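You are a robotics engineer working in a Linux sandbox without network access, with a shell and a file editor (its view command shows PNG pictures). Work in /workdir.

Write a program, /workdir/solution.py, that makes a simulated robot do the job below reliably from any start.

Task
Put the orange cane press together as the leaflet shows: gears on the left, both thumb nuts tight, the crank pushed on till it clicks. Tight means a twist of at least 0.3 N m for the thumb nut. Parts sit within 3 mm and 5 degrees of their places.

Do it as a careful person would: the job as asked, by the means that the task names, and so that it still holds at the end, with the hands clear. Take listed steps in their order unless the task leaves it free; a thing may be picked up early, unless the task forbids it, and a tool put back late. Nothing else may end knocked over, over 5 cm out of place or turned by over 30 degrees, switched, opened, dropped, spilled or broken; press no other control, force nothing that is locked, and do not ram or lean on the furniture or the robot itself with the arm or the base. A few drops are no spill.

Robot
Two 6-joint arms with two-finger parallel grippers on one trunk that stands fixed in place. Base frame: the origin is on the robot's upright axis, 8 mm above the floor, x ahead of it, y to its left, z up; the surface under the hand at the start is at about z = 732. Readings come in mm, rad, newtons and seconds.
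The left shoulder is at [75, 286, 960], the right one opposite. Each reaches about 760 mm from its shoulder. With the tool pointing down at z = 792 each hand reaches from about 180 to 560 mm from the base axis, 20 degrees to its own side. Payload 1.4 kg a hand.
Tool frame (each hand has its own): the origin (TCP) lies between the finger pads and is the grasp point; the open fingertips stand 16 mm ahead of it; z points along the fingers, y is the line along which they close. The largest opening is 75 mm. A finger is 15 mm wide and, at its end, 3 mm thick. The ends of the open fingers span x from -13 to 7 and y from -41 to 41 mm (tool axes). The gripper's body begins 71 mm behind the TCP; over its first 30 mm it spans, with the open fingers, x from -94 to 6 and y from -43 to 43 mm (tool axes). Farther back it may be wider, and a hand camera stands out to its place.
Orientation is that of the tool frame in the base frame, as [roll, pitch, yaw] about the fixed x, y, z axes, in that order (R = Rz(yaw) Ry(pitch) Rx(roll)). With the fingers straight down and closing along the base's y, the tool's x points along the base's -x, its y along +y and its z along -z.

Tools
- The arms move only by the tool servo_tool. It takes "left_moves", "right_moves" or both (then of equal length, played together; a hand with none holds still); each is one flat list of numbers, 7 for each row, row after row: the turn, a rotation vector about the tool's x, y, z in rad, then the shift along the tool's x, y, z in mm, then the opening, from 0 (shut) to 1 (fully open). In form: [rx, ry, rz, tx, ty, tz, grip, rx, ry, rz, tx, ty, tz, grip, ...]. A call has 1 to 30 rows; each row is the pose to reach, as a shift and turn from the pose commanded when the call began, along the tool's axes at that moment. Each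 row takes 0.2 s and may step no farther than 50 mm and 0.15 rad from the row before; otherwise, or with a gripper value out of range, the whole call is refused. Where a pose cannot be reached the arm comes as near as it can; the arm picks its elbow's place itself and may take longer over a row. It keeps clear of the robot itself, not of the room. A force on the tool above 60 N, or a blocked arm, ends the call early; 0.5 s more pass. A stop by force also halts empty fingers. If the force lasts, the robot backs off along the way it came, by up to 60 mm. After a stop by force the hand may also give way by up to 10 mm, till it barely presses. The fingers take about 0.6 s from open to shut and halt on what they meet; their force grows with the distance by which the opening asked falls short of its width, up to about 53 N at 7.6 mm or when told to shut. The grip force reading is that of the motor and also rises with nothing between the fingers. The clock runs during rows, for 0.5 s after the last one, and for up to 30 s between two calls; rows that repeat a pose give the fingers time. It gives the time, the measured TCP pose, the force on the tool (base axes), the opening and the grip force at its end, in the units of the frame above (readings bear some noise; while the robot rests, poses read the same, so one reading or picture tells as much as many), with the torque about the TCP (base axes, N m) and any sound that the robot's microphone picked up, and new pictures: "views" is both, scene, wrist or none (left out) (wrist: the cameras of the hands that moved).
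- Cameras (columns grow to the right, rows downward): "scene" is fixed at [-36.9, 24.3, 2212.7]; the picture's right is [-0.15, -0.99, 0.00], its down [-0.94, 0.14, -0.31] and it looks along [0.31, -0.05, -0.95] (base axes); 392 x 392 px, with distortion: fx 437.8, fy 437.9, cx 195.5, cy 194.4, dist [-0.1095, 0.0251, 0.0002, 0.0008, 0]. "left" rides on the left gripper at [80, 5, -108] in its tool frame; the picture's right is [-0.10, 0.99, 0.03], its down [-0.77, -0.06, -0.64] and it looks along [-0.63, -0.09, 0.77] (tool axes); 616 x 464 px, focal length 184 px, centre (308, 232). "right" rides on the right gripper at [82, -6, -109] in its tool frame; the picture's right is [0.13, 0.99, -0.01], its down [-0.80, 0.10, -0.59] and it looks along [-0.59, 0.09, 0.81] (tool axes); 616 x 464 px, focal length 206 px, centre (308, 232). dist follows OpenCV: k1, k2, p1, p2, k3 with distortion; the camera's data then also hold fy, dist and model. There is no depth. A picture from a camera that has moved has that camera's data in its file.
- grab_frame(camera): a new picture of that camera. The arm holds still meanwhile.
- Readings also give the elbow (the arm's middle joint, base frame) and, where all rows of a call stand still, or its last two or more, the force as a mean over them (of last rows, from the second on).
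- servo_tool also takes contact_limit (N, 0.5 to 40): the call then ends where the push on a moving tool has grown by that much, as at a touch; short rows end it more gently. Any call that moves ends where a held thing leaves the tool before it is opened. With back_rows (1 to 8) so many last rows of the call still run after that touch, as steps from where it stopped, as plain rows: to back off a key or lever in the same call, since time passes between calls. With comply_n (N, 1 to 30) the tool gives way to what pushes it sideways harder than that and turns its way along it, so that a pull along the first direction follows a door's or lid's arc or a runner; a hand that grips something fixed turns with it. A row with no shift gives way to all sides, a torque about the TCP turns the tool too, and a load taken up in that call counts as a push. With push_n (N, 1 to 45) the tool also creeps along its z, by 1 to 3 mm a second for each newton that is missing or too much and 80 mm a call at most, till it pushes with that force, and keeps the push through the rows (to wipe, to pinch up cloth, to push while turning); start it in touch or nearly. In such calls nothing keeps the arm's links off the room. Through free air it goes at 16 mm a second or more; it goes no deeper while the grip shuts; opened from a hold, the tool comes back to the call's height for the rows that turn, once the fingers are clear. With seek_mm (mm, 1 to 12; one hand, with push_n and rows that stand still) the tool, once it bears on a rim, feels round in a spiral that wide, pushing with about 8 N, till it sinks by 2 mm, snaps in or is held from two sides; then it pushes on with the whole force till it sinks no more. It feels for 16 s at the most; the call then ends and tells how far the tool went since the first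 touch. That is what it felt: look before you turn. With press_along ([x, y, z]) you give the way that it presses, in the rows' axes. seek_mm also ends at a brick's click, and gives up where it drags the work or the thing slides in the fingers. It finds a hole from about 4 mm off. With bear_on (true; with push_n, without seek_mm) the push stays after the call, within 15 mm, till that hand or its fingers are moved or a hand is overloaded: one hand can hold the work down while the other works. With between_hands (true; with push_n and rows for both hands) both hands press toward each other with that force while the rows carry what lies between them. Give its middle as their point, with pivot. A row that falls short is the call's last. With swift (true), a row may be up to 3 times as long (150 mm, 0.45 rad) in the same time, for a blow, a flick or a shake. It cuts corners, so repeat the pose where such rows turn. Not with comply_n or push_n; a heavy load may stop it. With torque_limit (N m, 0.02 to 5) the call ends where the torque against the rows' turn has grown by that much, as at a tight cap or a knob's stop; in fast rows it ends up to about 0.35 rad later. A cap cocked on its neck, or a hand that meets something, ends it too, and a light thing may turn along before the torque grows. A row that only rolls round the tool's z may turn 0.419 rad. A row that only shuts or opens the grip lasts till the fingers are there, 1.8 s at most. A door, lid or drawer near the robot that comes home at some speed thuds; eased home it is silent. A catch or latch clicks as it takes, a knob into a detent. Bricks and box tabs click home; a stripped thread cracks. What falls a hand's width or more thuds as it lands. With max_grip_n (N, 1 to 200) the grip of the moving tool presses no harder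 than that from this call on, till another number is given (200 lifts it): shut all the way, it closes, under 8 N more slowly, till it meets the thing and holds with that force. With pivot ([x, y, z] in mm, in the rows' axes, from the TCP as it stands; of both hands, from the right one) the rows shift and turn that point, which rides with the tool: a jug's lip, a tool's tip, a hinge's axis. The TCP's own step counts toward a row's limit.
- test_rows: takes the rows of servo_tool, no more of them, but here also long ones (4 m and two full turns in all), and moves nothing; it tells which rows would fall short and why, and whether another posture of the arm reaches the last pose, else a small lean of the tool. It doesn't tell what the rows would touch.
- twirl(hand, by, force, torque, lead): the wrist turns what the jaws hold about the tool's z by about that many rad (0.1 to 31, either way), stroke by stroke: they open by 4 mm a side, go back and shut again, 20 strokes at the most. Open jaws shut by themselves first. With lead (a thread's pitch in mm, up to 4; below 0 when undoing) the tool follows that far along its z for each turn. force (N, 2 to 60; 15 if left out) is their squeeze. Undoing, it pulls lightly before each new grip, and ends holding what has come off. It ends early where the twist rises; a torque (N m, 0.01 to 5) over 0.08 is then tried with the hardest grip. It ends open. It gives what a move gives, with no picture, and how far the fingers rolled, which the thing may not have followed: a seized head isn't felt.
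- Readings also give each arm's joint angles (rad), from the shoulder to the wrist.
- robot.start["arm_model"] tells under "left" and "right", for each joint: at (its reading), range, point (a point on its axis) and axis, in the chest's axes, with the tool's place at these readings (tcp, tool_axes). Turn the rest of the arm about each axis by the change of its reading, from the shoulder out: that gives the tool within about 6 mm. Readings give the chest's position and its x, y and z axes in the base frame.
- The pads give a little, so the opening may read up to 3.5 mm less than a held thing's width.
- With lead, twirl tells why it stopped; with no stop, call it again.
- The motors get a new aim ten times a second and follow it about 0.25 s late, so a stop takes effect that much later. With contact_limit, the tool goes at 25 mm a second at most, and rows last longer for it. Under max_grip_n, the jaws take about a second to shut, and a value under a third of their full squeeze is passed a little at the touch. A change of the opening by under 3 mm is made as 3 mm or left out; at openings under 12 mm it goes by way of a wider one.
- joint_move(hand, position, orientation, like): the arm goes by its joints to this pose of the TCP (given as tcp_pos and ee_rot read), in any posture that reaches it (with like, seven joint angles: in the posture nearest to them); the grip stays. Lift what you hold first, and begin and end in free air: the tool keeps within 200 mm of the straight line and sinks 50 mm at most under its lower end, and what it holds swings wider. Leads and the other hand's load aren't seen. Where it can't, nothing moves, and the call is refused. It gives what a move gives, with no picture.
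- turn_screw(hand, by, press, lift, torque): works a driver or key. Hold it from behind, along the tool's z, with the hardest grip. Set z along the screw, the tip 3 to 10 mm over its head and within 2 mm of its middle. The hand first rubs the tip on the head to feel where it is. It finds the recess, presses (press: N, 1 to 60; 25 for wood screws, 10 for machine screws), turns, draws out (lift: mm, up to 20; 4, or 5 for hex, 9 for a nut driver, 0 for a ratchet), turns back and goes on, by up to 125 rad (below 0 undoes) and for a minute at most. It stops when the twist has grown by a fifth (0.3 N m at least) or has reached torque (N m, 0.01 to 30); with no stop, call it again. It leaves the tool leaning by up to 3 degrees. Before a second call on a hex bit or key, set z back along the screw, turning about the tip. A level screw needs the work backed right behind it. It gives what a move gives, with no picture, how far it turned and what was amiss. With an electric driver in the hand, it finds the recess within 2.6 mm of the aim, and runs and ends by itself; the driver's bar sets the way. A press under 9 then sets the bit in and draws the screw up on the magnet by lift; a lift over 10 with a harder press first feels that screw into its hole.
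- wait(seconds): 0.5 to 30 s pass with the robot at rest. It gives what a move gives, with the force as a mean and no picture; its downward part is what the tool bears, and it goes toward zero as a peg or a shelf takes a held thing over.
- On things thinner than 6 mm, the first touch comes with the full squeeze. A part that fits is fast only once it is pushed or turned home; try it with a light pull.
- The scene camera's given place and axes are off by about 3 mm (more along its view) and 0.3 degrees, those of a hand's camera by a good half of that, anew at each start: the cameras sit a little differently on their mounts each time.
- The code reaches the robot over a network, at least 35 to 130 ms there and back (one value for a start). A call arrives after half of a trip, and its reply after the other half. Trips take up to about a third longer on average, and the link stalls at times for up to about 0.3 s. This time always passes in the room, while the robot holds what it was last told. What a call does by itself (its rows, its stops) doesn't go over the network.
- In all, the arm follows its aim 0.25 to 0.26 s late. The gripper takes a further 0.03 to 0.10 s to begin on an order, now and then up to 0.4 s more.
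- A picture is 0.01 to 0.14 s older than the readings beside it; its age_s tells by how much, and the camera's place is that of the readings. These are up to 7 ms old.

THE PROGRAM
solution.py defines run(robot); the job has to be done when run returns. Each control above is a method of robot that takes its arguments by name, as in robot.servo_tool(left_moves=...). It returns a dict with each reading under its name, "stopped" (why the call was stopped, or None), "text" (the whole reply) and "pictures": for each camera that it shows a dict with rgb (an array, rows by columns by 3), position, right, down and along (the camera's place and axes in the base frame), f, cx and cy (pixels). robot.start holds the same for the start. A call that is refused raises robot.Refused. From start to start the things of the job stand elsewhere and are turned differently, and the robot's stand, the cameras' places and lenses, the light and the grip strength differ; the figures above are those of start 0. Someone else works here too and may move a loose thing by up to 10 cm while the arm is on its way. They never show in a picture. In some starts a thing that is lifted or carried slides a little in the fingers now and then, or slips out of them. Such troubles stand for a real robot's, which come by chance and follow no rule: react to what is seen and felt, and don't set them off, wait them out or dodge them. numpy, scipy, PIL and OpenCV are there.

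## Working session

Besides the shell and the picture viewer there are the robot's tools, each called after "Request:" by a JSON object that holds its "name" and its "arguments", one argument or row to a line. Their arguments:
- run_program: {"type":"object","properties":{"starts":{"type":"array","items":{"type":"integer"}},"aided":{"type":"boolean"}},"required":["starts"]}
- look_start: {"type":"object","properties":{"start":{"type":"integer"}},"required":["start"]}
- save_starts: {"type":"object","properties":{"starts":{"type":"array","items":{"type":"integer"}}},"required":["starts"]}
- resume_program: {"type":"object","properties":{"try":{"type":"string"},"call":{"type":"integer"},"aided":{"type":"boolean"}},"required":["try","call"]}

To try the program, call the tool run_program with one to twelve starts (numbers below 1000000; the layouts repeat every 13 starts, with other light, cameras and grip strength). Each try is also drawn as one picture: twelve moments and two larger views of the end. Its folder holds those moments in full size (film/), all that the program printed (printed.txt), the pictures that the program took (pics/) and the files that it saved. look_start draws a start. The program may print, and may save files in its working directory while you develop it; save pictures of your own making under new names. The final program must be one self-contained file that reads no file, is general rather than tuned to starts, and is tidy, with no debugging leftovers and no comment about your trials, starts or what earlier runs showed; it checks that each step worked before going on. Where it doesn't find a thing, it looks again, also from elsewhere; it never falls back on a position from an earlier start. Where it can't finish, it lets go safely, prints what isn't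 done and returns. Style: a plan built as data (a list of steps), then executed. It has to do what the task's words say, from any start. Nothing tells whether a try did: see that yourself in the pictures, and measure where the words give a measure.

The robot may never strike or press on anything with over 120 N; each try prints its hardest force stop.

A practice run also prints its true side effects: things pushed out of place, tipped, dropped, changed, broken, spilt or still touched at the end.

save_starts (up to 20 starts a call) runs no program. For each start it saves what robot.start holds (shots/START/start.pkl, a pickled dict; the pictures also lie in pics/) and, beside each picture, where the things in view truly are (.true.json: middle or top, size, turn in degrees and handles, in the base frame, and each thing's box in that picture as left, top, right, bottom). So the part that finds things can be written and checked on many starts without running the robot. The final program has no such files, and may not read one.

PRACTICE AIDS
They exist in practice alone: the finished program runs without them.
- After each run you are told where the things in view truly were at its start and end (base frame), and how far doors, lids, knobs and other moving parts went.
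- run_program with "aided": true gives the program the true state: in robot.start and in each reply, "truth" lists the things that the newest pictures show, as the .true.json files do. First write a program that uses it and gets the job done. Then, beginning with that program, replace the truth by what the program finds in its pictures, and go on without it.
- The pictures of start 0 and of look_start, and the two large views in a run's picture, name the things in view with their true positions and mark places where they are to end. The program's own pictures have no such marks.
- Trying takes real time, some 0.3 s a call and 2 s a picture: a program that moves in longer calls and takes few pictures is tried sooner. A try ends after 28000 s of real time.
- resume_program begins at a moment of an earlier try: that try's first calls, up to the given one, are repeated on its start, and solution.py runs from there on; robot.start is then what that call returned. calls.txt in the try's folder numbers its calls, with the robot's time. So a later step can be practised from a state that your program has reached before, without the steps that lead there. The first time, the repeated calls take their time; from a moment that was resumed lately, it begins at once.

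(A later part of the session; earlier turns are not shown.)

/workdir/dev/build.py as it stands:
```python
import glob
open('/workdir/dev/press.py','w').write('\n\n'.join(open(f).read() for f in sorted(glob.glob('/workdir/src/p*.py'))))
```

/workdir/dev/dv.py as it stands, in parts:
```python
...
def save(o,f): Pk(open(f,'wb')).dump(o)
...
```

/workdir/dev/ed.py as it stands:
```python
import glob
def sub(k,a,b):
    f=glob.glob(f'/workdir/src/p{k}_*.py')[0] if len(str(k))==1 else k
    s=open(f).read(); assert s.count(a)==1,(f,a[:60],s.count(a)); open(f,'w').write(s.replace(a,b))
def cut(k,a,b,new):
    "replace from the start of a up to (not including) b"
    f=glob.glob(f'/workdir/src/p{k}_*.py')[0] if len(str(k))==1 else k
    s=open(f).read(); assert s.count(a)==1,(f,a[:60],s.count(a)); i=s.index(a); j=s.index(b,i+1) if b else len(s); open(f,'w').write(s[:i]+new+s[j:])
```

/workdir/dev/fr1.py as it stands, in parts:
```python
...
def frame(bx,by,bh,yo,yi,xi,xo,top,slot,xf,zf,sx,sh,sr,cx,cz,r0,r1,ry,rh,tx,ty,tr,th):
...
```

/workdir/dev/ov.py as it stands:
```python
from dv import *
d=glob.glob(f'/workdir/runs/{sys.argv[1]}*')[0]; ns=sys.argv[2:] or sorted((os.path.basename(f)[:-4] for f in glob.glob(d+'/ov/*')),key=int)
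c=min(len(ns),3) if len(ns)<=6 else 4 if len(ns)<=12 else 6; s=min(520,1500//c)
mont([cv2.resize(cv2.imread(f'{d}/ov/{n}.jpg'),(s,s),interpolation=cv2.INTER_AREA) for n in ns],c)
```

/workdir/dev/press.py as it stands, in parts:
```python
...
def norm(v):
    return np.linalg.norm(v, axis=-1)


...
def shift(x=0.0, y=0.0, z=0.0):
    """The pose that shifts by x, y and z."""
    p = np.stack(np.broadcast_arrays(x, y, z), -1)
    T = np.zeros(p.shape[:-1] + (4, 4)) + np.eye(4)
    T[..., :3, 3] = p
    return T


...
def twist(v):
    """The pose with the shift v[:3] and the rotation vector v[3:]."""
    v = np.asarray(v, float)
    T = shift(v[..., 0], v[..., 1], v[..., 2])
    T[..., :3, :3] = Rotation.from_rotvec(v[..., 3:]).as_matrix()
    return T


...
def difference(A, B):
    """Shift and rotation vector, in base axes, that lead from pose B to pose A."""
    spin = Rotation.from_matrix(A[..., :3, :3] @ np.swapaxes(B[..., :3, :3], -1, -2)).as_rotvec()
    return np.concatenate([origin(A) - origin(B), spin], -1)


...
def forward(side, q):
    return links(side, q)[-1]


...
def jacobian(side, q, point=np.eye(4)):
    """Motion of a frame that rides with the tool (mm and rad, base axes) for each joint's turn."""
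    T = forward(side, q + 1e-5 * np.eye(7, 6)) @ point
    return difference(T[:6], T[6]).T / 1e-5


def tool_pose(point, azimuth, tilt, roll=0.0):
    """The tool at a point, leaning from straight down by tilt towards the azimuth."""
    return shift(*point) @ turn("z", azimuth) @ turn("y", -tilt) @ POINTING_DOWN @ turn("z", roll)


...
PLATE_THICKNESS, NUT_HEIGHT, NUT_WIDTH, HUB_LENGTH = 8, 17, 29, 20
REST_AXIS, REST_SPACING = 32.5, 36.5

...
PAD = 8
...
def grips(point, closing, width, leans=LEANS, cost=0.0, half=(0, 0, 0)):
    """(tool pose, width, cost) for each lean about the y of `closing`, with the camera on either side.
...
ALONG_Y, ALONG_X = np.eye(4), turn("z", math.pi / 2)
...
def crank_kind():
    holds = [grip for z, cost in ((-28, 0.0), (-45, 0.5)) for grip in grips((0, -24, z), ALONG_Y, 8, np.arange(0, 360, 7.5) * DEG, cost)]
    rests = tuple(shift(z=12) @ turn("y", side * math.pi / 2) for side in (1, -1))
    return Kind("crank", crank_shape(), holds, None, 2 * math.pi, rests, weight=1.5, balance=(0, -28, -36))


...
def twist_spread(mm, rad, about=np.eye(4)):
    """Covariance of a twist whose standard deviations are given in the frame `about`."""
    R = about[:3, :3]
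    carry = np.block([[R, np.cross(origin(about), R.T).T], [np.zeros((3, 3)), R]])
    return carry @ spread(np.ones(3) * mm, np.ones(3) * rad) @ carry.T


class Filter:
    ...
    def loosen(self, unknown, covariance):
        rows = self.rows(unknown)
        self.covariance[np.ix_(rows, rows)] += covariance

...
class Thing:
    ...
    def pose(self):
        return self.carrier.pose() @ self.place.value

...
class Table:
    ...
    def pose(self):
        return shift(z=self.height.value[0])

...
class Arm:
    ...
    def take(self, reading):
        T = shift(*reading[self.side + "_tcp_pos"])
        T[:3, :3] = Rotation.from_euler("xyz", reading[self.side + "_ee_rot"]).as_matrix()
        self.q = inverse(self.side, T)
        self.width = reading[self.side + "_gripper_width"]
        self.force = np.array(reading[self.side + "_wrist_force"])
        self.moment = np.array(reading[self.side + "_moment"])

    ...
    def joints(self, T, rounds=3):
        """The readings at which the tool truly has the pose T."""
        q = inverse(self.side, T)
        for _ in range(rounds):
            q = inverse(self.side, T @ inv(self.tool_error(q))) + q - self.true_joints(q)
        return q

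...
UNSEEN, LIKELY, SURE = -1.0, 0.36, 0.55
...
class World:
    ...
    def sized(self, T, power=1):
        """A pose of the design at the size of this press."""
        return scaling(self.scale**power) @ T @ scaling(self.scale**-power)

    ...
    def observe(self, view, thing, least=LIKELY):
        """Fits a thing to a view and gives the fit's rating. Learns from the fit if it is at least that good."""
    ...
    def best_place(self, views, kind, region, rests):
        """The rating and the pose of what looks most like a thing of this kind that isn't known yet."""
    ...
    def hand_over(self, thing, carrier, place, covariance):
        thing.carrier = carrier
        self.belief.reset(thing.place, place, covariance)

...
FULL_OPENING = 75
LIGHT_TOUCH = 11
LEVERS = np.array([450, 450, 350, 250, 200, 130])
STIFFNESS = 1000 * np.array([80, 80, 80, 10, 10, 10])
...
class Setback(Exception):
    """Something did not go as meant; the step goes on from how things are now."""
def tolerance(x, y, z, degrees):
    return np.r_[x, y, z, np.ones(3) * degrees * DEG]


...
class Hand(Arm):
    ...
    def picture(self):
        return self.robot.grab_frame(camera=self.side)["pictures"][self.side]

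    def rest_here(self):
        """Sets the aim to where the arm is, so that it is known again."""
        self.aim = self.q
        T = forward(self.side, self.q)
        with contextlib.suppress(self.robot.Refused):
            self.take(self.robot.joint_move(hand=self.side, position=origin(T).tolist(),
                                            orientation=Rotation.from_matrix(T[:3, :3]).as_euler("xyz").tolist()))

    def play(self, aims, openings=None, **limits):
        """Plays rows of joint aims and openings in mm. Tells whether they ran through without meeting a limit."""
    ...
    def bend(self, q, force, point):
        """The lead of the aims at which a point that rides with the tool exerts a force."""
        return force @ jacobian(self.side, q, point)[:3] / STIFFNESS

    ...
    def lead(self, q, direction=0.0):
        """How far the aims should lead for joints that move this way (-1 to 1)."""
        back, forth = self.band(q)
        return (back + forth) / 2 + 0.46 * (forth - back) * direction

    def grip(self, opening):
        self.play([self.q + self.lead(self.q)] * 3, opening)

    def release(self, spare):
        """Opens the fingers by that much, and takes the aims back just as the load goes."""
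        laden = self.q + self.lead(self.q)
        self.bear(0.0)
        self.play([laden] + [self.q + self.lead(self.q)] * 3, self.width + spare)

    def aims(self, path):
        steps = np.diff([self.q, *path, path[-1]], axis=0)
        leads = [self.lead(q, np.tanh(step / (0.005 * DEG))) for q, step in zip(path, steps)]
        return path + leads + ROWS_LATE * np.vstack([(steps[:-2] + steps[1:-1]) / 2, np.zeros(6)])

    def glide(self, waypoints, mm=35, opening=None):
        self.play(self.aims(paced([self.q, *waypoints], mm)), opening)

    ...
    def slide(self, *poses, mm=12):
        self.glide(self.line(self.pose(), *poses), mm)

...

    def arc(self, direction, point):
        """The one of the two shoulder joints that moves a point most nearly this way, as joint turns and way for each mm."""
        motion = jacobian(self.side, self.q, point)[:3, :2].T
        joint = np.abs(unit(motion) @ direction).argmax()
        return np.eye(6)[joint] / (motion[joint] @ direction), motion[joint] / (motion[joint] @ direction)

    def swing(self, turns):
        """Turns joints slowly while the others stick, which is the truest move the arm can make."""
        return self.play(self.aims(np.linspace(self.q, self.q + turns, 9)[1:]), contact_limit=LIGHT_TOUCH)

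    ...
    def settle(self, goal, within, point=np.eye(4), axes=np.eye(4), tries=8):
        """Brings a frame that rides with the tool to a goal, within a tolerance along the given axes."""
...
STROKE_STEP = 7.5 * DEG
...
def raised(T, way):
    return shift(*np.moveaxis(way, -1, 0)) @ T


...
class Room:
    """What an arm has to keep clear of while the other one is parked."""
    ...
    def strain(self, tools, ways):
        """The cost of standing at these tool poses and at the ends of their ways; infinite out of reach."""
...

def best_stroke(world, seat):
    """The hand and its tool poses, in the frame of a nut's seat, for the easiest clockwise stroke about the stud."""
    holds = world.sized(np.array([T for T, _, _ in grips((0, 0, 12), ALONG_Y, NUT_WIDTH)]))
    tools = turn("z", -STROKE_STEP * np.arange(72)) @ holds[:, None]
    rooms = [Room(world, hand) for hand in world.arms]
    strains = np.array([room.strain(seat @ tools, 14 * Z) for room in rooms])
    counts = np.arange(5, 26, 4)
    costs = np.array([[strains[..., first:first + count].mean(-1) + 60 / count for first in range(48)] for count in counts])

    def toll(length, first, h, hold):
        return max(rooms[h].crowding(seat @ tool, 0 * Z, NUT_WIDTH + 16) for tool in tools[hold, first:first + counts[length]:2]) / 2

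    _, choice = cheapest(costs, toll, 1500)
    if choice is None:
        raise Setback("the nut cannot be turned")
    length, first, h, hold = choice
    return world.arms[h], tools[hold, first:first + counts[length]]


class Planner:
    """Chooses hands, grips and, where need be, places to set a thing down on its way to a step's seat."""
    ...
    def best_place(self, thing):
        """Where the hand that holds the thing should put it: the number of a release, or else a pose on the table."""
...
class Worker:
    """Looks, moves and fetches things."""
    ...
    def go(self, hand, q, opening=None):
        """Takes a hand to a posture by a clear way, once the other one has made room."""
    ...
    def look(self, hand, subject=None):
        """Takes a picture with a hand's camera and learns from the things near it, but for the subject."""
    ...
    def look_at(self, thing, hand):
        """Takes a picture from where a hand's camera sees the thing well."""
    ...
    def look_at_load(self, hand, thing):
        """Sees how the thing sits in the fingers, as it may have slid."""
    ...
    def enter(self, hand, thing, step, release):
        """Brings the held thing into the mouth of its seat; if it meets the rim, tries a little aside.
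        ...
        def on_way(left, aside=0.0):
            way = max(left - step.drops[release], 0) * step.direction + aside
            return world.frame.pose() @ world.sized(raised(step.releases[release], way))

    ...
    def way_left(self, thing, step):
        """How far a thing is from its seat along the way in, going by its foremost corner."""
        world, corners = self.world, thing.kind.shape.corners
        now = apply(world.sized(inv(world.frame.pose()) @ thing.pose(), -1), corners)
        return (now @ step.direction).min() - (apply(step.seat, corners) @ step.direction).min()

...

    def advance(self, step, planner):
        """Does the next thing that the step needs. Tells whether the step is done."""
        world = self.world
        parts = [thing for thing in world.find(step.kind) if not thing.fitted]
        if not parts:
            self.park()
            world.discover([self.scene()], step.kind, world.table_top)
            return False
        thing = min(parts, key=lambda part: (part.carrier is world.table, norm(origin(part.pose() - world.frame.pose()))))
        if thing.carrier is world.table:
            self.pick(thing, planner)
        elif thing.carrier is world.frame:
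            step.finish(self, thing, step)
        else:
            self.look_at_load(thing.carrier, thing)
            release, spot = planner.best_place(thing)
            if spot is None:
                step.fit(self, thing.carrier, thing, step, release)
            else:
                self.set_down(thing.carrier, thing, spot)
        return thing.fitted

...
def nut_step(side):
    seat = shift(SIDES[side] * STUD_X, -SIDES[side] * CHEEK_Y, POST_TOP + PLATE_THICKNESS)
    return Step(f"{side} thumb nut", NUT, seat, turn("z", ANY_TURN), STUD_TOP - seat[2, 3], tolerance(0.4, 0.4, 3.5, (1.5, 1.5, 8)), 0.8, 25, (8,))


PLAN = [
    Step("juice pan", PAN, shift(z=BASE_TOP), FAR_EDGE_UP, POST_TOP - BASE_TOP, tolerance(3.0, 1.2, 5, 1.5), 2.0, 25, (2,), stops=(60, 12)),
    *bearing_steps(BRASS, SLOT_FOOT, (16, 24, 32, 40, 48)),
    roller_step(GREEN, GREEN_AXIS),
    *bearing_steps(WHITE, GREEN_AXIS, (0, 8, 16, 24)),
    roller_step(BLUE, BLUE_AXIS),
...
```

Request:
{"name": "resume_program", "arguments": {
  "try": "024_start130",
  "call": 434,
  "aided": true
}}

```text
start 130: the program ran to its end; ended at 1098 s after 84 calls; force stops 0; side effects: cp nut is still touched; picture: runs/026_start130/film.png
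truly, at the start (base frame, mm): juice pan middle [321.0, -429.0, 743.0], turned 139.0 degrees; brass bearing middle [380.0, 180.0, 742.0], turned 132.0 degrees; brass bearing middle [427.0, 296.0, 742.0], turned -20.0 degrees; white bearing middle [366.0, 324.0, 754.0], turned -145.0 degrees; white bearing middle [362.0, -39.0, 754.0], turned 85.0 degrees; black bearing middle [561.0, 227.0, 748.0], turned 172.0 degrees; black bearing middle [480.0, -15.0, 748.0], turned 160.0 degrees; green gear roller middle [488.0, -415.0, 764.0], turned -178.0 degrees; blue gear roller middle [561.0, -434.0, 764.0], turned 180.0 degrees; top plate middle [637.0, -23.0, 746.0], turned 148.0 degrees; thumb nut middle [347.0, -131.0, 740.0], turned -89.0 degrees; thumb nut middle [291.0, -102.0, 740.0], turned 36.0 degrees; press crank middle [333.0, 48.0, 743.0], turned 126.0 degrees
truly, at the end (base frame, mm): juice pan middle [457.0, -154.0, 755.0], turned -92.0 degrees; brass bearing middle [459.0, -98.0, 787.0], turned 88.0 degrees; brass bearing middle [455.0, -209.0, 787.0], turned -92.0 degrees; white bearing middle [454.0, -210.0, 819.0], turned -92.0 degrees; white bearing middle [458.0, -98.0, 819.0], turned 88.0 degrees; black bearing middle [454.0, -210.0, 858.0], turned 88.0 degrees; black bearing middle [458.0, -98.0, 858.0], turned 88.0 degrees; green gear roller middle [457.0, -145.0, 797.0], turned -2.0 degrees; blue gear roller middle [457.0, -158.0, 841.0], turned 178.0 degrees; top plate middle [455.0, -155.0, 890.0], turned 88.0 degrees; thumb nut middle [430.0, -97.0, 891.0], turned 121.0 degrees; thumb nut middle [291.0, -102.0, 740.0], turned 36.0 degrees; press crank middle [333.0, 48.0, 743.0], turned 126.0 degrees; roller rest middle [523.0, -424.0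, 741.0], turned -95.0 degrees
```

```bash
cd /workdir && dev/lg 026 settle | cut -c1-300
```

```text
 [438-439] grip 0 -> 28.1
0.2 False [0 0 -0.1 0.2 -0.1 -1.4] [0.11, 0.0, -0.12] F[0.7 -0.5 1] M[0.1 0.1 -0.01] w28.1 ff52.7 t994.8 [([430.0, -97.0, 891.0], 180.0, 0)]
 [446-447] grip 0 -> 28.1
0.2 False [0.3 -0.9 0 0 0.1 -2.1] [0.08, 0.01, -0.11] F[-0.8 -0.6 -0.1] M[0.13 0.15 -0.03] w28.1 ff53.3 t1003.1 [([430.0, -97.0, 891.0], 178.0, 0)]
 [452-453] grip 0 -> 28.1
0.3 False [0 -0.1 0 0.1 -0.2 -2.1] [0.09, 0.01, -0.09] F[1.6 0.3 -0.4] M[0.1 0.11 -0.05] w28.1 ff52.9 t1008.6 [([430.0, -97.0, 891.0], 175.0, 0)]
 [459-460] grip 0 -> 28.1
0.3 False [-0.1 0 -0.2 0.1 -0.1 -1.4] [0.16, 0.06, -0.05] F[1.4 -0.5 0.1] M[0.15 0.17 0.07] w28.1 ff52.8 t1015.2 [([430.0, -97.0, 891.0], 174.0, 0)]
 [467-468] grip 0 -> 27.7
0.5 False [-0.5 0.9 -0.1 0 0 -1.9] [0.14, 0.02, -0.08] F[1.7 0.3 -0.3] M[0.12 0.15 -0.02] w27.7 ff53.3 t1023.2 [([430.0, -97.0, 891.0], 172.0, 0)]
 [474-475] grip 0 -> 27.7
0.5 False [-0.2 0.2 -0.1 0 0 -2.8] [0.15, 0.05, 0.04] F[1 0.4 0.4] M[0.11 0.11 0.08] w27.7 ff53.4 t1030.3 [([430.0, -97.0, 891.0], 169.0, 0)]
 [480-481] grip 0 -> 27.7
0.5 False [-0.4 0.5 -0.1 0.2 -0.2 -1.4] [0.06, -0.13, -0.16] F[0.9 0 -0.5] M[0.16 0.1 0.05] w27.7 ff52.9 t1035.8 [([430.0, -97.0, 891.0], 168.0, 0)]
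 [486-487] grip 0 -> 27.3
0.7 False [-1.3 1 -0.2 0 -0.3 -9.2] [0.06, 0.01, -0.11] F[1.3 -0.5 -0.1] M[-0.11 0.06 0.01] w27.3 ff53.4 t1042.9 [([430.0, -97.0, 891.0], 158.0, 0)]
 [492-493] grip 0 -> 26.1
0.7 False [-0.7 1.4 0 0 -0.3 -0.5] [0.23, 0.02, 0.06] F[-0.6 0.3 0] M[-0.12 0.05 0.05] w26.1 ff53.0 t1048.9 [([430.0, -97.0, 891.0], 158.0, 0)]
 [498-499] grip 0 -> 26.1
1 False [-0.9 1.4 0.1 -0.5 -0.2 -17.4] [-0.07, 0.0, -0.12] F[-0.1 1.9 0.3] M[-0.24 0.04 0.03] w26.1 ff52.9 t1058.2 [([430.0, -97.0, 891.0], 141.0, 0)]
 [504-505] grip 0 -> 27.7
1 False [0.9 2.6 -0.1 -0.3 -0.5 -18.7] [0.26, -0.04, 0.11] F[1.1 -0.2 -0.4] M[0.15 -0.1 -0.03] w25.7 ff44.3 t1070.4 [([430.0, -97.0, 891.0], 138.0, 0)]
 [510-511] grip 0 -> 27.7
1.5 True [-0.7 4 -0.6 -1 0.7 -36.5] [0.09, 0.07, -0.01] F[-0.2 -6.5 -0.1] M[0.58 0.06 1.32] w26.9 ff52.8 t1084.0 [([430.0, -97.0, 891.0], 126.0, 0)]
 [515-516] grip 0 -> 27.7
1.5 True [-1.5 4 -0.5 -0.8 0.2 -36.2] [0.07, 0.11, 0.01] F[0.6 -4.7 -0.2] M[0.47 0.29 1.29] w25.7 ff52.8 t1098.0 [([430.0, -97.0, 891.0], 121.0, 0)]
END 518 1098.0 0.6876140420000001
```

```bash
cd /workdir/dev && python3 - <<'E'
from ed import *
sub(7,'''    def arc(self, direction, point):''','''    def stroke(self, poses, press):
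        """Follows tool poses while pressing down, but stops where the twist tells that a nut is tight."""
        path = self.joints(np.vstack([poses, poses[-1:]]))
        return self.play(self.aims(path) + [self.bend(q, -press * Z, shift(z=PAD)) for q in path], torque_limit=TIGHT)

    def arc(self, direction, point):''')
sub(7,'LIGHT_TOUCH = 11\n','LIGHT_TOUCH, TIGHT = 11, 0.5\n')
sub(2,'REST_AXIS, REST_SPACING','THREAD_LENGTH, THREAD_PITCH = 8.4, 1.25\nREST_AXIS, REST_SPACING')
sub(8,'grips((0, 0, 12), ALONG_Y, NUT_WIDTH)','grips((0, 0, 13), ALONG_Y, NUT_WIDTH)')
sub(9,'''    def advance(self, step, planner):''','''    def screw_down(self, nut, step):
        """Turns a nut down its stud, stroke by stroke, till it sits on the plate and has twice withstood the twist."""
        world, seat = self.world, self.world.sized(step.seat)
        hand, stroke = best_stroke(world, world.frame.pose() @ seat, nut)
        world.hand_over(nut, world.frame, raised(seat, THREAD_LENGTH * Z), twist_spread((0.4, 0.4, 4), (0.01, 0.01, 0.2)))
        self.go(hand, hand.joints(raised(nut.pose() @ stroke[0], 35 * Z)), NUT_WIDTH + 18)
        stops = misses = 0
        for _ in range(round(3 * math.pi * THREAD_LENGTH / THREAD_PITCH / STROKE_STEP / (len(stroke) - 1))):
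            self.belief.loosen(nut.place, twist_spread((0, 0, 1), (0, 0, 0.1)))
            misses = misses + 1 if world.observe(self.look(hand, nut), nut) < LIKELY else 0
            height = max(0, (nut.place.value - seat)[2, 3])
            if stops > 1 or misses > 2:
                break
            tools = world.frame.pose() @ raised(seat, height * Z) @ stroke
            hand.slide(tools[0])
            hand.settle(tools[0], tolerance(2, 2, 1.5, 3), tries=2)
            hand.grip(0)
            if abs(hand.width - NUT_WIDTH * world.scale) > 4:
                misses = 3
            else:
                stops = 0 if hand.stroke(tools[1:], 5 * (height > 6)) else stops + 1
            hand.grip(NUT_WIDTH + 18)
            way_back = hand.joints(tools[::-1])
            hand.glide(way_back[norm(way_back - hand.q).argmin():], 50)
        hand.slide(raised(hand.pose(), 35 * Z))
        nut.fitted = stops > 1 and height < 2.5
        if not nut.fitted:
            raise Setback("the nut did not go down tight")

    def advance(self, step, planner):''')
sub(8,'def best_stroke(world, seat):','def best_stroke(world, seat, nut):')
sub(8,'''    rooms = [Room(world, hand) for hand in world.arms]
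    strains = np.array([room.strain(seat''','''    rooms = [Room(world, hand, nut) for hand in world.arms]
    strains = np.array([room.strain(seat''')
sub(9,'0.8, 25, (8,))','0.8, 25,\n                (THREAD_LENGTH,), finish=Worker.screw_down)')
sub(4,'((-28, 0.0), (-45, 0.5))','((-23, 0.0), (-30, 0.8), (-45, 2.5))')
E
python3 build.py; cat > cfg.py <<'E'
RESUME='024_start130/s430.pkl'
STEPS=range(12)
def pre(w,P): w.hands[1].slide(raised(w.hands[1].pose(),35*Z))
def post(w,P):
    step=PLAN[12]; w.advance(step,Planner(w.world,step)); save((w,12,P.n),f's{P.n}.pkl'); print(P.n)
E
```

```text
(no output)
```

Request:
{"name": "resume_program", "arguments": {
  "try": "024_start130",
  "call": 430,
  "aided": true
}}

```text
start 130: the program ran to its end; ended at 1258 s after 149 calls; force stops 0; side effects: cp crank is still touched; picture: runs/027_start130/film.png
truly, at the start (base frame, mm): juice pan middle [321.0, -429.0, 743.0], turned 139.0 degrees; brass bearing middle [380.0, 180.0, 742.0], turned 132.0 degrees; brass bearing middle [427.0, 296.0, 742.0], turned -20.0 degrees; white bearing middle [366.0, 324.0, 754.0], turned -145.0 degrees; white bearing middle [362.0, -39.0, 754.0], turned 85.0 degrees; black bearing middle [561.0, 227.0, 748.0], turned 172.0 degrees; black bearing middle [480.0, -15.0, 748.0], turned 160.0 degrees; green gear roller middle [488.0, -415.0, 764.0], turned -178.0 degrees; blue gear roller middle [561.0, -434.0, 764.0], turned 180.0 degrees; top plate middle [637.0, -23.0, 746.0], turned 148.0 degrees; thumb nut middle [347.0, -131.0, 740.0], turned -89.0 degrees; thumb nut middle [291.0, -102.0, 740.0], turned 36.0 degrees; press crank middle [333.0, 48.0, 743.0], turned 126.0 degrees
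truly, at the end (base frame, mm): juice pan middle [457.0, -154.0, 755.0], turned -92.0 degrees; green gear roller middle [457.0, -145.0, 797.0], turned -2.0 degrees; blue gear roller middle [457.0, -158.0, 841.0], turned 178.0 degrees; top plate middle [457.0, -153.0, 890.0], turned 88.0 degrees; thumb nut middle [430.0, -97.0, 891.0], turned 157.0 degrees; thumb nut middle [482.0, -211.0, 891.0], turned 80.0 degrees; press crank middle [329.0, 54.0, 802.0], turned 126.0 degrees
```

```bash
cd /workdir && dev/lg 027 'settle 0|grip 47' | cut -c1-300
```

```text
[431] left thumb nut t=979 cpu=0
 [433] screw_down 0.71 frame 0.53 moved [0.2 0.1 -7.9 -0.1 0 -4.1] true [454.1 -154.1 730.4]
 [434-436] settle 1.4 [-0.1 0.4 2.1 0.6 -0.2 0.2] F[0 0 0]
 [436-437] grip 0 -> 27.7
 [442] screw_down 0.75 frame 0.53 moved [0 -0.1 -0.5 0 0 3.1] true [454.1 -154 730.9]
 [444-445] grip 0 -> 26.9
 [450] screw_down 0.74 frame 0.60 moved [0 0 0.6 0 -0.1 -3.1] true [454.1 -153.9 730.4]
[451] right thumb nut t=1007 cpu=2
 [451-451] best_grip right cost 1.2 at [286 -110 731] tilt 2
 [453] confirm 0.77 frame -1.00 moved [-0.7 0 0 0.2 0.4 -2.3] true [455.7 -157.8 731]
 [456-457] grip 0 -> 26.5
[458] right thumb nut t=1021 cpu=4
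 [459] load 0.81 frame -1.00 moved [-1.1 0.5 1.2 1 1.2 0] true [455.7 -158.7 728.7]
 [460-460] weigh 0.21 +-0.10 F[-3 -1 0]
 [461] load 0.65 frame 0.66 moved [0 0.1 -0.1 0.2 -0.1 0] true [456.4 -153.7 732.4]
 [463] load 0.66 frame 0.73 moved [0.1 -0.1 -0.1 -0.2 -0.3 0] true [457.4 -154.2 732]
 depth 10.0 [-4 -1.3 0.9]
 [466-467] feel True off [0.5 -1.2 0.3 -0.4 0.1 -0.2] F[3 2 1]
 left 0.3
[469] right thumb nut t=1038 cpu=6
 [471] screw_down 0.82 frame 0.70 moved [-0.1 -0.1 -0.5 0 0 -4.5] true [456.7 -153.6 731.2]
 [473-474] grip 0 -> 26.1
 [478] screw_down 0.84 frame 0.70 moved [0.1 0.1 0.3 -0.2 0 -0.9] true [456.7 -153.7 730.8]
 [479-481] settle 1.0 [-2.1 -1.7 -1.4 0 0.3 -0.1] F[0 -1 0]
 [481-482] grip 0 -> 25.7
 [486] screw_down 0.84 frame 0.72 moved [0 0 -1.4 0 0 -1.3] true [456.7 -153.7 730.8]
 [488-489] grip 0 -> 25.7
 [493] screw_down 0.84 frame 0.73 moved [0 0 -0.5 0 0 -1.8] true [456.6 -153.7 730.2]
 [495-496] grip 0 -> 25.7
 [500] screw_down 0.85 frame 0.69 moved [0 0 -0.9 0 0 -0.3] true [456.6 -153.8 730.9]
 [501-502] grip 0 -> 25.7
 [506] screw_down 0.83 frame 0.72 moved [0 0 -0.4 0 0 0.5] true [456.6 -153.8 730.3]
 [508-509] grip 0 -> 25.7
 [513] screw_down 0.84 frame 0.69 moved [0 0 -0.5 0 0 0.6] true [456.6 -153.8 730.8]
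 [514-515] grip 0 -> 25.7
 [519] screw_down 0.85 frame 0.70 moved [0 0 -0.8 0 0 -0.6] true [456.6 -153.8 730.4]
 [520-521] grip 0 -> 25.7
 [525] screw_down 0.84 frame 0.73 moved [0 0 -0.7 0 0 -0.2] true [456.6 -153.9 730]
 [526-527] grip 0 -> 25.7
 [531] screw_down 0.82 frame 0.69 moved [0 0 -0.7 0 0 0] true [456.6 -153.9 730.6]
 [532-533] grip 0 -> 26.1
 [537] screw_down 0.84 frame 0.72 moved [0 0 -0.4 0 0 0.1] true [456.6 -153.9 729.9]
 [538-539] grip 0 -> 25.7
 [543] screw_down 0.85 frame 0.70 moved [0 0 -0.6 0 0 -0.2] true [456.6 -153.9 730.4]
 [544-545] grip 0 -> 25.7
 [549] screw_down 0.84 frame 0.71 moved [0 0 -0.6 0 0 -0.3] true [456.6 -153.9 730]
 [550-551] grip 0 -> 25.7
 [555] screw_down 0.84 frame 0.68 moved [0 0 -0.5 0 0 0] true [456.7 -153.9 729.4]
 [556-558] settle 1.4 [2.1 -0.2 2.2 0.2 -0.4 0.2] F[1 0 0]
 [558-559] grip 0 -> 25.7
 [564] screw_down 0.77 frame 0.71 moved [0 0 -0.6 0 -0.1 -9] true [456.7 -153.9 730]
 [565-566] grip 0 -> 27.7
 [571] screw_down 0.84 frame 0.70 moved [0 0 0.4 0 -0.1 -3.7] true [456.7 -153.9 729.6]
END 572 1243.4 12.191914687
[572] crank t=1243 cpu=12
 [572-572] best_grip right cost 2.5 at [386 37 744] tilt 15
 [574] confirm 0.66 frame 0.63 moved [0.2 -1.1 -0.6 0 -0.1 -0.2] true [452.9 -158 729.4]
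 [575-576] settle 1.0 [-0.2 1.5 -0.9 0.8 0 0] F[0 0 0]
 [577-578] grip 0 -> 7.0
579
```

```bash
cd /workdir/dev && cat > cfg.py <<'E'
RESUME='027_start130/s579.pkl'
STEPS=[]
def pre(w,P):
    step=PLAN[12]; hand=w.hands[1]; t=[x for x in w.world.things if x.carrier is hand][0]; pl=Planner(w.world,step); W=w.world
    w.look_at_load(hand,t); rel,spot=pl.best_place(t); print(rel,spot)
    def tru(): hand.picture(); return [(x['centre'],x['yaw'],x['tilt']) for x in P.truth if 'crank' in x['name'] or 'blue' in x['name']]
    def st(): return f"left {w.way_left(t,step):.1f} F{hand.force} M{hand.moment} w{hand.width}"
    try: on_way=w.enter(hand,t,step,rel)
    except Setback as e: print(e); return
    print(st(),tru(),hand.q/DEG); save((w,12,P.n),f's{P.n}.pkl')
    d=W.frame.pose()[:3,1]
    for f in (2,4,6,8,10,12,15,18,21,25,30,35,0):
        J=jacobian(hand.side,hand.q,t.place.value); dq=np.linalg.solve(J,np.r_[d,0,0,0])
        hand.play([hand.q+hand.lead(hand.q,np.tanh(dq*2000)*(f>0))+hand.bend(hand.q,f*d,t.place.value)]*4)
        print(f,(difference(t.pose(),on_way(0))*np.repeat([1,1/DEG],3)).round(1),st(),tru())
    w.look_at_load(hand,t)
E
```

```text
(no output)
```

Request:
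{"name": "resume_program", "arguments": {
  "try": "027_start130",
  "call": 579,
  "aided": true
}}

```text
start 130: the program ran to its end; ended at 1302 s after 42 calls; force stops 0; side effects: cp crank is still touched; picture: runs/028_start130/film.png
truly, at the start (base frame, mm): juice pan middle [321.0, -429.0, 743.0], turned 139.0 degrees; brass bearing middle [380.0, 180.0, 742.0], turned 132.0 degrees; brass bearing middle [427.0, 296.0, 742.0], turned -20.0 degrees; white bearing middle [366.0, 324.0, 754.0], turned -145.0 degrees; white bearing middle [362.0, -39.0, 754.0], turned 85.0 degrees; black bearing middle [561.0, 227.0, 748.0], turned 172.0 degrees; black bearing middle [480.0, -15.0, 748.0], turned 160.0 degrees; green gear roller middle [488.0, -415.0, 764.0], turned -178.0 degrees; blue gear roller middle [561.0, -434.0, 764.0], turned 180.0 degrees; top plate middle [637.0, -23.0, 746.0], turned 148.0 degrees; thumb nut middle [347.0, -131.0, 740.0], turned -89.0 degrees; thumb nut middle [291.0, -102.0, 740.0], turned 36.0 degrees; press crank middle [333.0, 48.0, 743.0], turned 126.0 degrees
truly, at the end (base frame, mm): juice pan middle [457.0, -154.0, 755.0], turned -92.0 degrees; brass bearing middle [459.0, -98.0, 787.0], turned 88.0 degrees; brass bearing middle [455.0, -209.0, 787.0], turned -92.0 degrees; white bearing middle [454.0, -210.0, 819.0], turned -92.0 degrees; white bearing middle [458.0, -98.0, 819.0], turned 88.0 degrees; black bearing middle [454.0, -210.0, 858.0], turned 88.0 degrees; black bearing middle [458.0, -98.0, 858.0], turned 88.0 degrees; green gear roller middle [457.0, -145.0, 797.0], turned -2.0 degrees; blue gear roller middle [456.0, -159.0, 842.0], turned 178.0 degrees; top plate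 middle [457.0, -153.0, 890.0], turned 88.0 degrees; thumb nut middle [430.0, -97.0, 891.0], turned 157.0 degrees; thumb nut middle [482.0, -211.0, 891.0], turned 80.0 degrees; press crank middle [417.0, -272.0, 841.0], turned 179.0 degrees; roller rest middle [523.0, -424.0, 741.0], turned -95.0 degrees; press leaflet middle [768.0, -393.0, 865.0], turned -105.0 degrees
```

```bash
cd /workdir && dev/lg 028 | cut -c1-300; cd dev; python3 ov.py 028
```

```text
 [580] load 0.67 frame 0.55 moved [-0.9 1 0.1 -0.3 0.3 -0.2] true [453.8 -159 727.9]
12 None
 [581-581] weigh 1.50 +-0.57 F[0 -1 0]
 [582] load 0.65 frame 0.75 moved [-0.1 0.1 0.3 -0.2 -0.3 0.1] true [459.7 -154.8 730.4]
 [584] load 0.64 frame 0.73 moved [0.1 0 -0.1 -0.1 -0.1 0] true [458.9 -154.6 729.8]
 [584-592] settle 1.0 [0.2 1.2 -0.2 1.1 0 -0.1] F[0 0 -2]
 depth 3.1 [-0.1 -0.9 0.7]
 [595] load 0.68 frame 0.72 moved [0 0 0.1 0 -0.1 0] true [459.8 -153.7 728.6]
 [595-597] settle 0.8 [0.1 0.3 0.2 -1 -0.4 -0.6] F[0 0 -1]
 depth 4.1 [-0.6 -1.7 0.5]
left 13.9 F[-0.6 -1.7 0.5] M[0.11 -0.07 -0.02] w7.0 [([457.0, -158.0, 841.0], 178.0, 90), ([416.0, -291.0, 840.0], 179.0, 90)] [4.4 20.06 111.37 30.76 90.12 6.57]
2 [-0.5 -4.8 1.8 -0.2 -0.5 2] left 4.6 F[-2.3 -0.5 -1.9] M[-0.04 -0.01 0.01] w7.0 [([457.0, -158.0, 841.0], 178.0, 90), ([418.0, -282.0, 841.0], -180.0, 90)]
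4 [-0.3 2.5 2 1 -0.5 2.2] left -3.1 F[-2.9 -2.8 -2.9] M[-0.09 0.03 -0.12] w7.0 [([456.0, -159.0, 841.0], 179.0, 90), ([418.0, -276.0, 841.0], -180.0, 91)]
6 [-0.1 4.3 2.1 1.3 -0.5 2.2] left -5.0 F[-1.9 -4.7 -1.9] M[-0.28 0.03 -0.23] w7.0 [([456.0, -158.0, 841.0], 179.0, 90), ([418.0, -275.0, 841.0], 180.0, 91)]
8 [-0.4 5.7 2.4 1.4 -0.4 2.2] left -6.4 F[-3 -6.6 -0.7] M[-0.37 0.03 -0.3] w7.0 [([456.0, -158.0, 841.0], 179.0, 90), ([418.0, -275.0, 841.0], 180.0, 91)]
10 [-0.5 7.5 2.6 1.6 -0.4 1.8] left -8.3 F[-2.8 -9.1 -0.4] M[-0.39 -0.02 -0.4] w7.0 [([456.0, -158.0, 841.0], 178.0, 90), ([418.0, -274.0, 841.0], 179.0, 91)]
12 [-0.8 8.8 2.8 1.8 -0.3 1.9] left -9.7 F[-2.7 -10.2 -2.4] M[-0.45 -0.01 -0.41] w7.0 [([456.0, -158.0, 841.0], 178.0, 90), ([418.0, -273.0, 841.0], 179.0, 91)]
15 [-0.8 10.1 3 1.9 -0.3 1.9] left -11.0 F[-1.7 -15.1 -1.5] M[-0.41 -0.02 -0.48] w7.0 [([456.0, -158.0, 841.0], 178.0, 90), ([418.0, -273.0, 841.0], 179.0, 91)]
18 [-0.9 11.6 3.3 2.1 -0.3 2] left -12.6 F[-2.2 -17.7 -2.3] M[-0.43 0 -0.56] w7.0 [([456.0, -158.0, 841.0], 178.0, 90), ([417.0, -273.0, 841.0], 179.0, 91)]
 [616] !! heard: snap
21 [-1.5 13.7 2.9 2.3 -0.1 2.1] left -14.8 F[-3.1 -19.8 -1.5] M[-0.4 -0.04 -0.63] w7.0 [([456.0, -158.0, 841.0], 178.0, 90), ([417.0, -272.0, 841.0], 179.0, 91)]
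25 [-1.8 15.4 2.9 2.5 -0.1 2.3] left -16.6 F[-3.4 -23.2 -0.4] M[-0.47 -0.04 -0.71] w7.0 [([456.0, -158.0, 841.0], 178.0, 90), ([417.0, -272.0, 841.0], 179.0, 91)]
Traceback (most recent call last):
 File "/workdir/dev/harness.py", line 55, in run
 if 'pre' in cfg: cfg['pre'](w,P)
 ~~~~~~~~~~^^^^^
 File "<string>", line 14, in pre
 File "/workdir/dev/harness.py", line 20, in g
 n=P.n; r=f(*a,**k); t=fmt(r,*a,**k)
 ~^^^^^^^^
 File "/workdir/dev/press.py", line 1204, in play
 raise Setback(f"the {self.side} arm stopped short: {reply['stopped'] or 'out of reach'}")
press.Setback: the right arm stopped short: stopped in row 4 (right hand): the arm was blocked; the commanded pose is now the measured one
```

View /workdir/pics/m.png

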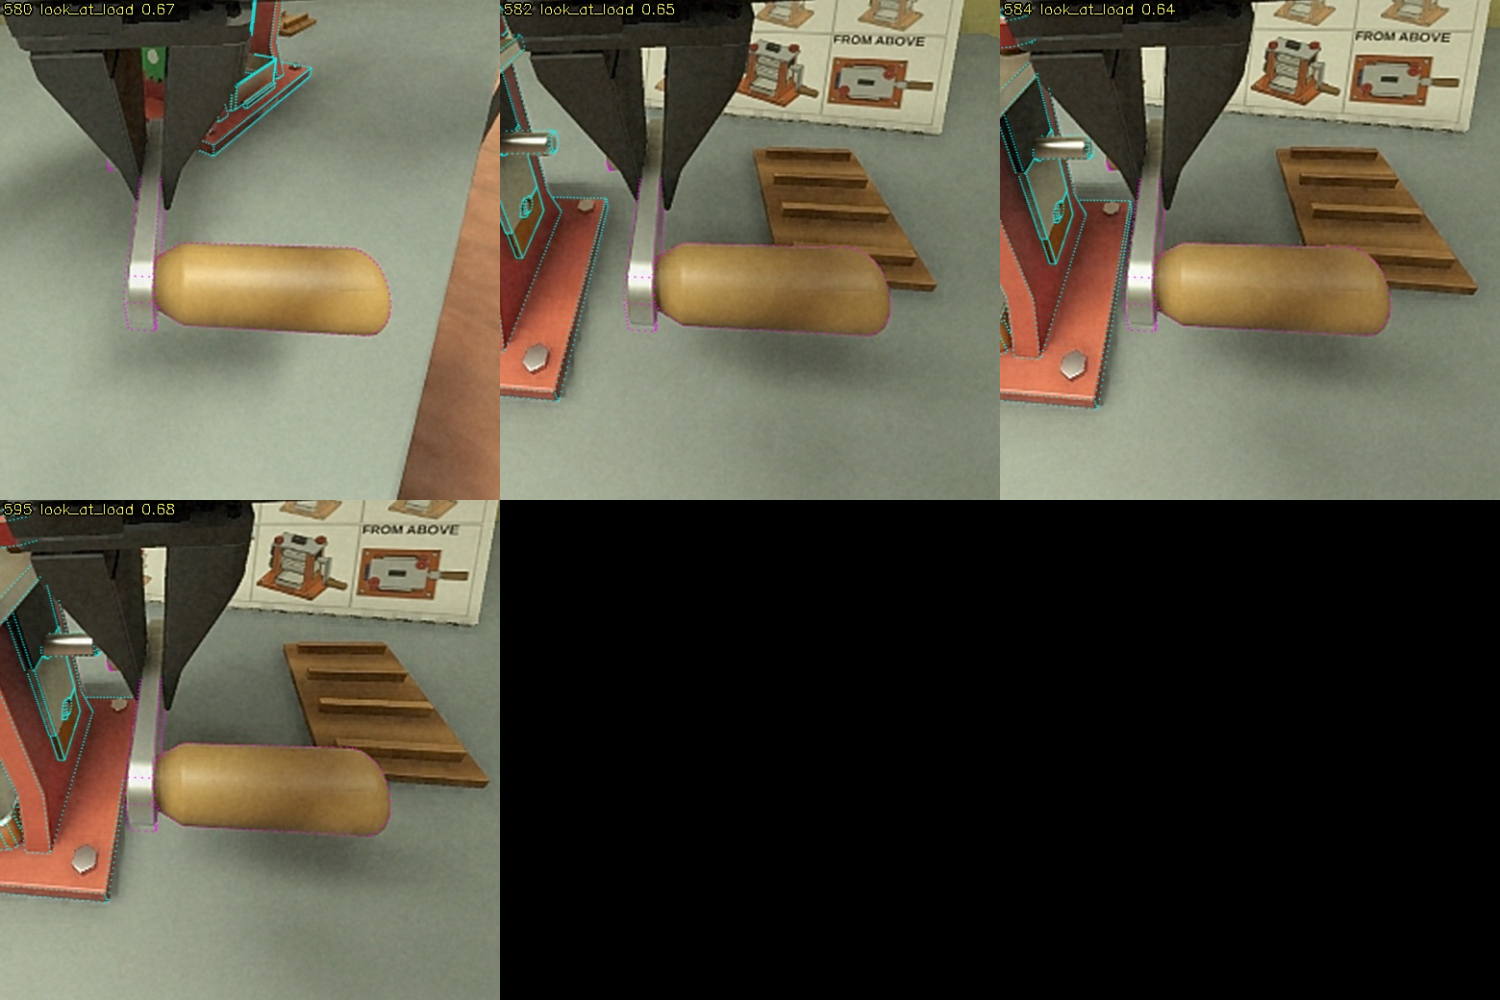

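```bash
cd /workdir/dev && ls ../runs/028*/*.pkl; cat > cfg.py <<'E'
RESUME='028_start130/s599.pkl'
STEPS=[]
def pre(w,P):
    step=PLAN[12]; hand=w.hands[1]; t=[x for x in w.world.things if x.carrier is hand][0]; W=w.world
    def tru(): hand.picture(); return [(x['centre'],x['yaw'],x['tilt']) for x in P.truth if 'crank' in x['name'] or 'blue' in x['name']]
    def st(): return f"left {w.way_left(t,step):.1f} F{hand.force} M{hand.moment} w{hand.width}"
    d=W.frame.pose()[:3,1]; S=W.frame.pose()@W.sized(step.seat)
    for f in (6,12,17,24,32,40):
        o=P.servo_tool(right_moves=[0,0,0,0,0,0,0]*25,push_n=f,press_along=(d@hand.pose()[:3,:3]).tolist()); hand.take(o)
        print([l for l in o['text'].split('\n') if not l.startswith(('left','right','chest'))])
        print(f,(difference(t.pose(),S)*np.repeat([1,1/DEG],3)).round(1),st(),tru())
    hand.rest_here(); print(st(),tru())
    hand.release(14); print(tru()); hand.slide(raised(hand.pose(),-50*hand.pose()[:3,2])); print(tru())
    P.wait(seconds=10); print(tru())
    W.hand_over(t,W.frame,W.sized(step.seat),twist_spread(2,(.02,.3,.02)))
    v=w.look_at(t,hand); W.observe(v,t); print([x for x in P.truth if 'crank' in x['name'] or 'roller' in x['name']])
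    for p,tilt,roll in (((-30,-100,150),0,0),((-70,-110,130),.3,0)):
        T=W.frame.pose()@tool_pose(p,0,tilt,roll); w.go(hand,hand.joints(T),75); W.observe(w.look(hand,t),t)
E
```

```text
../runs/028_start130/L.pkl
../runs/028_start130/s599.pkl
```

Request:
{"name": "resume_program", "arguments": {
  "try": "028_start130",
  "call": 599,
  "aided": true
}}

```text
start 130: the program ran to its end; ended at 1343 s after 26 calls; force stops 0; side effects: the hand isn't clear of cp plate; picture: runs/029_start130/film.png
truly, at the start (base frame, mm): juice pan middle [321.0, -429.0, 743.0], turned 139.0 degrees; brass bearing middle [380.0, 180.0, 742.0], turned 132.0 degrees; brass bearing middle [427.0, 296.0, 742.0], turned -20.0 degrees; white bearing middle [366.0, 324.0, 754.0], turned -145.0 degrees; white bearing middle [362.0, -39.0, 754.0], turned 85.0 degrees; black bearing middle [561.0, 227.0, 748.0], turned 172.0 degrees; black bearing middle [480.0, -15.0, 748.0], turned 160.0 degrees; green gear roller middle [488.0, -415.0, 764.0], turned -178.0 degrees; blue gear roller middle [561.0, -434.0, 764.0], turned 180.0 degrees; top plate middle [637.0, -23.0, 746.0], turned 148.0 degrees; thumb nut middle [347.0, -131.0, 740.0], turned -89.0 degrees; thumb nut middle [291.0, -102.0, 740.0], turned 36.0 degrees; press crank middle [333.0, 48.0, 743.0], turned 126.0 degrees
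truly, at the end (base frame, mm): juice pan middle [457.0, -154.0, 755.0], turned -92.0 degrees; brass bearing middle [459.0, -99.0, 787.0], turned 88.0 degrees; brass bearing middle [455.0, -209.0, 787.0], turned -92.0 degrees; white bearing middle [455.0, -210.0, 819.0], turned -91.0 degrees; white bearing middle [458.0, -99.0, 819.0], turned 88.0 degrees; black bearing middle [455.0, -210.0, 858.0], turned 89.0 degrees; black bearing middle [458.0, -99.0, 858.0], turned 88.0 degrees; green gear roller middle [457.0, -147.0, 797.0], turned -2.0 degrees; blue gear roller middle [457.0, -161.0, 841.0], turned 179.0 degrees; top plate middle [457.0, -153.0, 890.0], turned 88.0 degrees; thumb nut middle [430.0, -97.0, 891.0], turned 157.0 degrees; thumb nut middle [482.0, -211.0, 891.0], turned 81.0 degrees; press crank middle [507.0, -258.0, 743.0], turned -130.0 degrees; roller rest middle [523.0, -424.0, 741.0], turned -95.0 degrees; press leaflet middle [768.0, -393.0, 865.0], turned -105.0 degrees
```

```bash
cd /workdir && cat runs/029*/log.txt | cut -c1-600; cd dev; python3 ov.py 029
```

```text
['clock: 1290.9']
6 [-2.1  2.3  1.5  2.  89.4 -2.7] left -3.0 F[-2.4 -5.4 -1.4] M[ 0.38 -0.02 -0.14] w7.0 [([455.0, -158.0, 842.0], -180.0, 90), ([415.0, -275.0, 844.0], 178.0, 87)]
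['clock: 1296.5']
12 [-2.5  6.1  1.5  0.7 90.1 -6.4] left -7.7 F[ -2.6 -12.2  -2.1] M[ 0.97 -0.04 -0.12] w7.4 [([455.0, -158.0, 842.0], -178.0, 89), ([413.0, -273.0, 846.0], 177.0, 86)]
['clock: 1302.2']
17 [-2.7  7.2  0.7 -0.7 90.5 -8.2] left -9.2 F[ -3.  -17.2  -3.3] M[1.53 0.   0.11] w7.8 [([455.0, -159.0, 842.0], -178.0, 89), ([413.0, -273.0, 846.0], 177.0, 85)]
['clock: 1307.8']
24 [-3.3  8.6  0.4 -1.5 91.3 -8.9] left -10.8 F[ -2.9 -25.8  -4.5] M[ 2.68 -0.29  0.29] w8.2 [([455.0, -159.0, 842.0], -178.0, 89), ([413.0, -273.0, 847.0], 177.0, 85)]
['clock: 1313.5']
32 [ -4.3   8.6   0.2  -3.3  92.3 -10.5] left -11.2 F[ -2.7 -33.4  -5.8] M[ 3.59 -0.39  0.55] w8.6 [([455.0, -161.0, 842.0], -179.0, 89), ([412.0, -275.0, 848.0], 176.0, 85)]
['clock: 1319.1']
40 [ -4.5   8.4   0.7  -4.2  92.7 -12.5] left -11.4 F[-10.3 -41.8  -7.7] M[ 4.69 -2.37  1.06] w9.4 [([455.0, -163.0, 842.0], -180.0, 89), ([412.0, -276.0, 850.0], 176.0, 85)]
left -0.8 F[-0.3 -8.1  0.7] M[ 1.48 -0.69  0.35] w9.4 [([456.0, -162.0, 842.0], 179.0, 89), ([412.0, -276.0, 850.0], 176.0, 85)]
[([457.0, -161.0, 841.0], 179.0, 90), ([507.0, -258.0, 743.0], -130.0, 90)]
[([457.0, -161.0, 841.0], 179.0, 90), ([507.0, -258.0, 743.0], -130.0, 90)]
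[([457.0, -161.0, 841.0], 179.0, 90), ([507.0, -258.0, 743.0], -130.0, 90)]
  [621] pre 0.11 frame 0.75 moved [0. 0. 0. 0. 0. 0.] true [ 513.3 -136.1  669.4]
[{'name': 'green gear roller', 'centre': [457.0, -147.0, 797.0], 'size': [48.0, 49.0, 153.0], 'yaw': -2.0, 'tilt': 90, 'foot_top_z': [769.0, 824.0]}, {'name': 'blue gear roller', 'centre': [457.0, -161.0, 841.0], 'size': [49.0, 48.0, 179.0], 'yaw': 179.0, 'tilt': 90, 'foot_top_z': [814.0, 869.0]}, {'name': 'press crank', 'centre': [507.0, -258.0, 743.0], 'size': [96.0, 23.0, 88.0], 'yaw': -130.0, 'tilt': 90, 'foot_top_z': [732.0, 755.0]}, {'name': 'roller rest', 'centre': [523.0, -424.0, 741.0], 'size': [89.0, 141.0, 18.0], 'yaw': -95.0, 'tilt': 0, 'foot_top_z': [732.0, 750.0]}]
  [623] pre 0.23 frame 0.78 moved [0. 0. 0. 0. 0. 0.] true [ 513.3 -136.1  669.4]
  [625] pre 0.18 frame 0.75 moved [0. 0. 0. 0. 0. 0.] true [ 513.3 -136.1  669.4]
END 625 1342.6 1.984722139
```

```bash
cd /workdir/dev && cat > cfg.py <<'E'
RESUME='028_start130/s599.pkl'
STEPS=[]
def pre(w,P):
    step=PLAN[12]; hand=w.hands[1]; t=[x for x in w.world.things if x.carrier is hand][0]; W=w.world
    def tru(): hand.picture(); return [(x['centre'],x['yaw'],x['tilt']) for x in P.truth if 'crank' in x['name'] or 'blue' in x['name']]
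    def st(): return f"left {w.way_left(t,step):.1f} F{hand.force} M{hand.moment} w{hand.width}"
    d=W.frame.pose()[:3,1]
    on=lambda left,a=0:W.frame.pose()@W.sized(raised(step.releases[12],left*step.direction+a))
    rel=lambda:(np.kron(np.eye(2),W.frame.pose()[:3,:3].T)@difference(t.pose(),on(0))*np.repeat([1,1/DEG],3)).round(1)
    for a in [k*ax for k in (1.5,-1.5,3,-3) for ax in (X,Z)]+[0*X]:
        hand.drag=USUAL_DRAG.copy()
        hand.slide(on(26)@inv(t.place.value),on(21,a)@inv(t.place.value)); w.look_at_load(hand,t)
        hand.settle(on(20,a),tolerance(.4,2,.4,(1.2,3,1.2)),t.place.value,W.frame.pose()); hand.drag=USUAL_DRAG.copy()
        turns,tan=hand.arc(-d,t.place.value); hand.swing(turns*-18); print('OFFSET',a,rel(),st())
    def push(f,**k):
        J=jacobian(hand.side,hand.q,t.place.value); dq=np.linalg.solve(J,np.r_[d,0,0,0])
        try: r=hand.play([hand.q+hand.lead(hand.q,np.tanh(dq*2000)*np.sign(f))+hand.bend(hand.q,f*d,t.place.value)]*3,**k)
        except Setback as e: r=e
        print(f,k.keys(),r,rel(),st(),((hand.aim-hand.q)/DEG).round())
    for f in (3,5,8,12,15,17,19,21,24): push(f)
    for f in (28,32,36,40): push(f,push_n=f,press_along=(d@forward('right',hand.aim)[:3,:3]).tolist())
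    print(tru()); hand.rest_here(); print(st(),tru())
    for f in (0,0,-3,-5,-7,0,0): push(f)
    print(tru()); save((w,12,P.n),f's{P.n}.pkl')
    hand.release(14); print(tru()); hand.slide(raised(hand.pose(),-50*hand.pose()[:3,2])); print(tru())
    for k in range(3): P.wait(seconds=5); print(tru())
E
```

```text
(no output)
```

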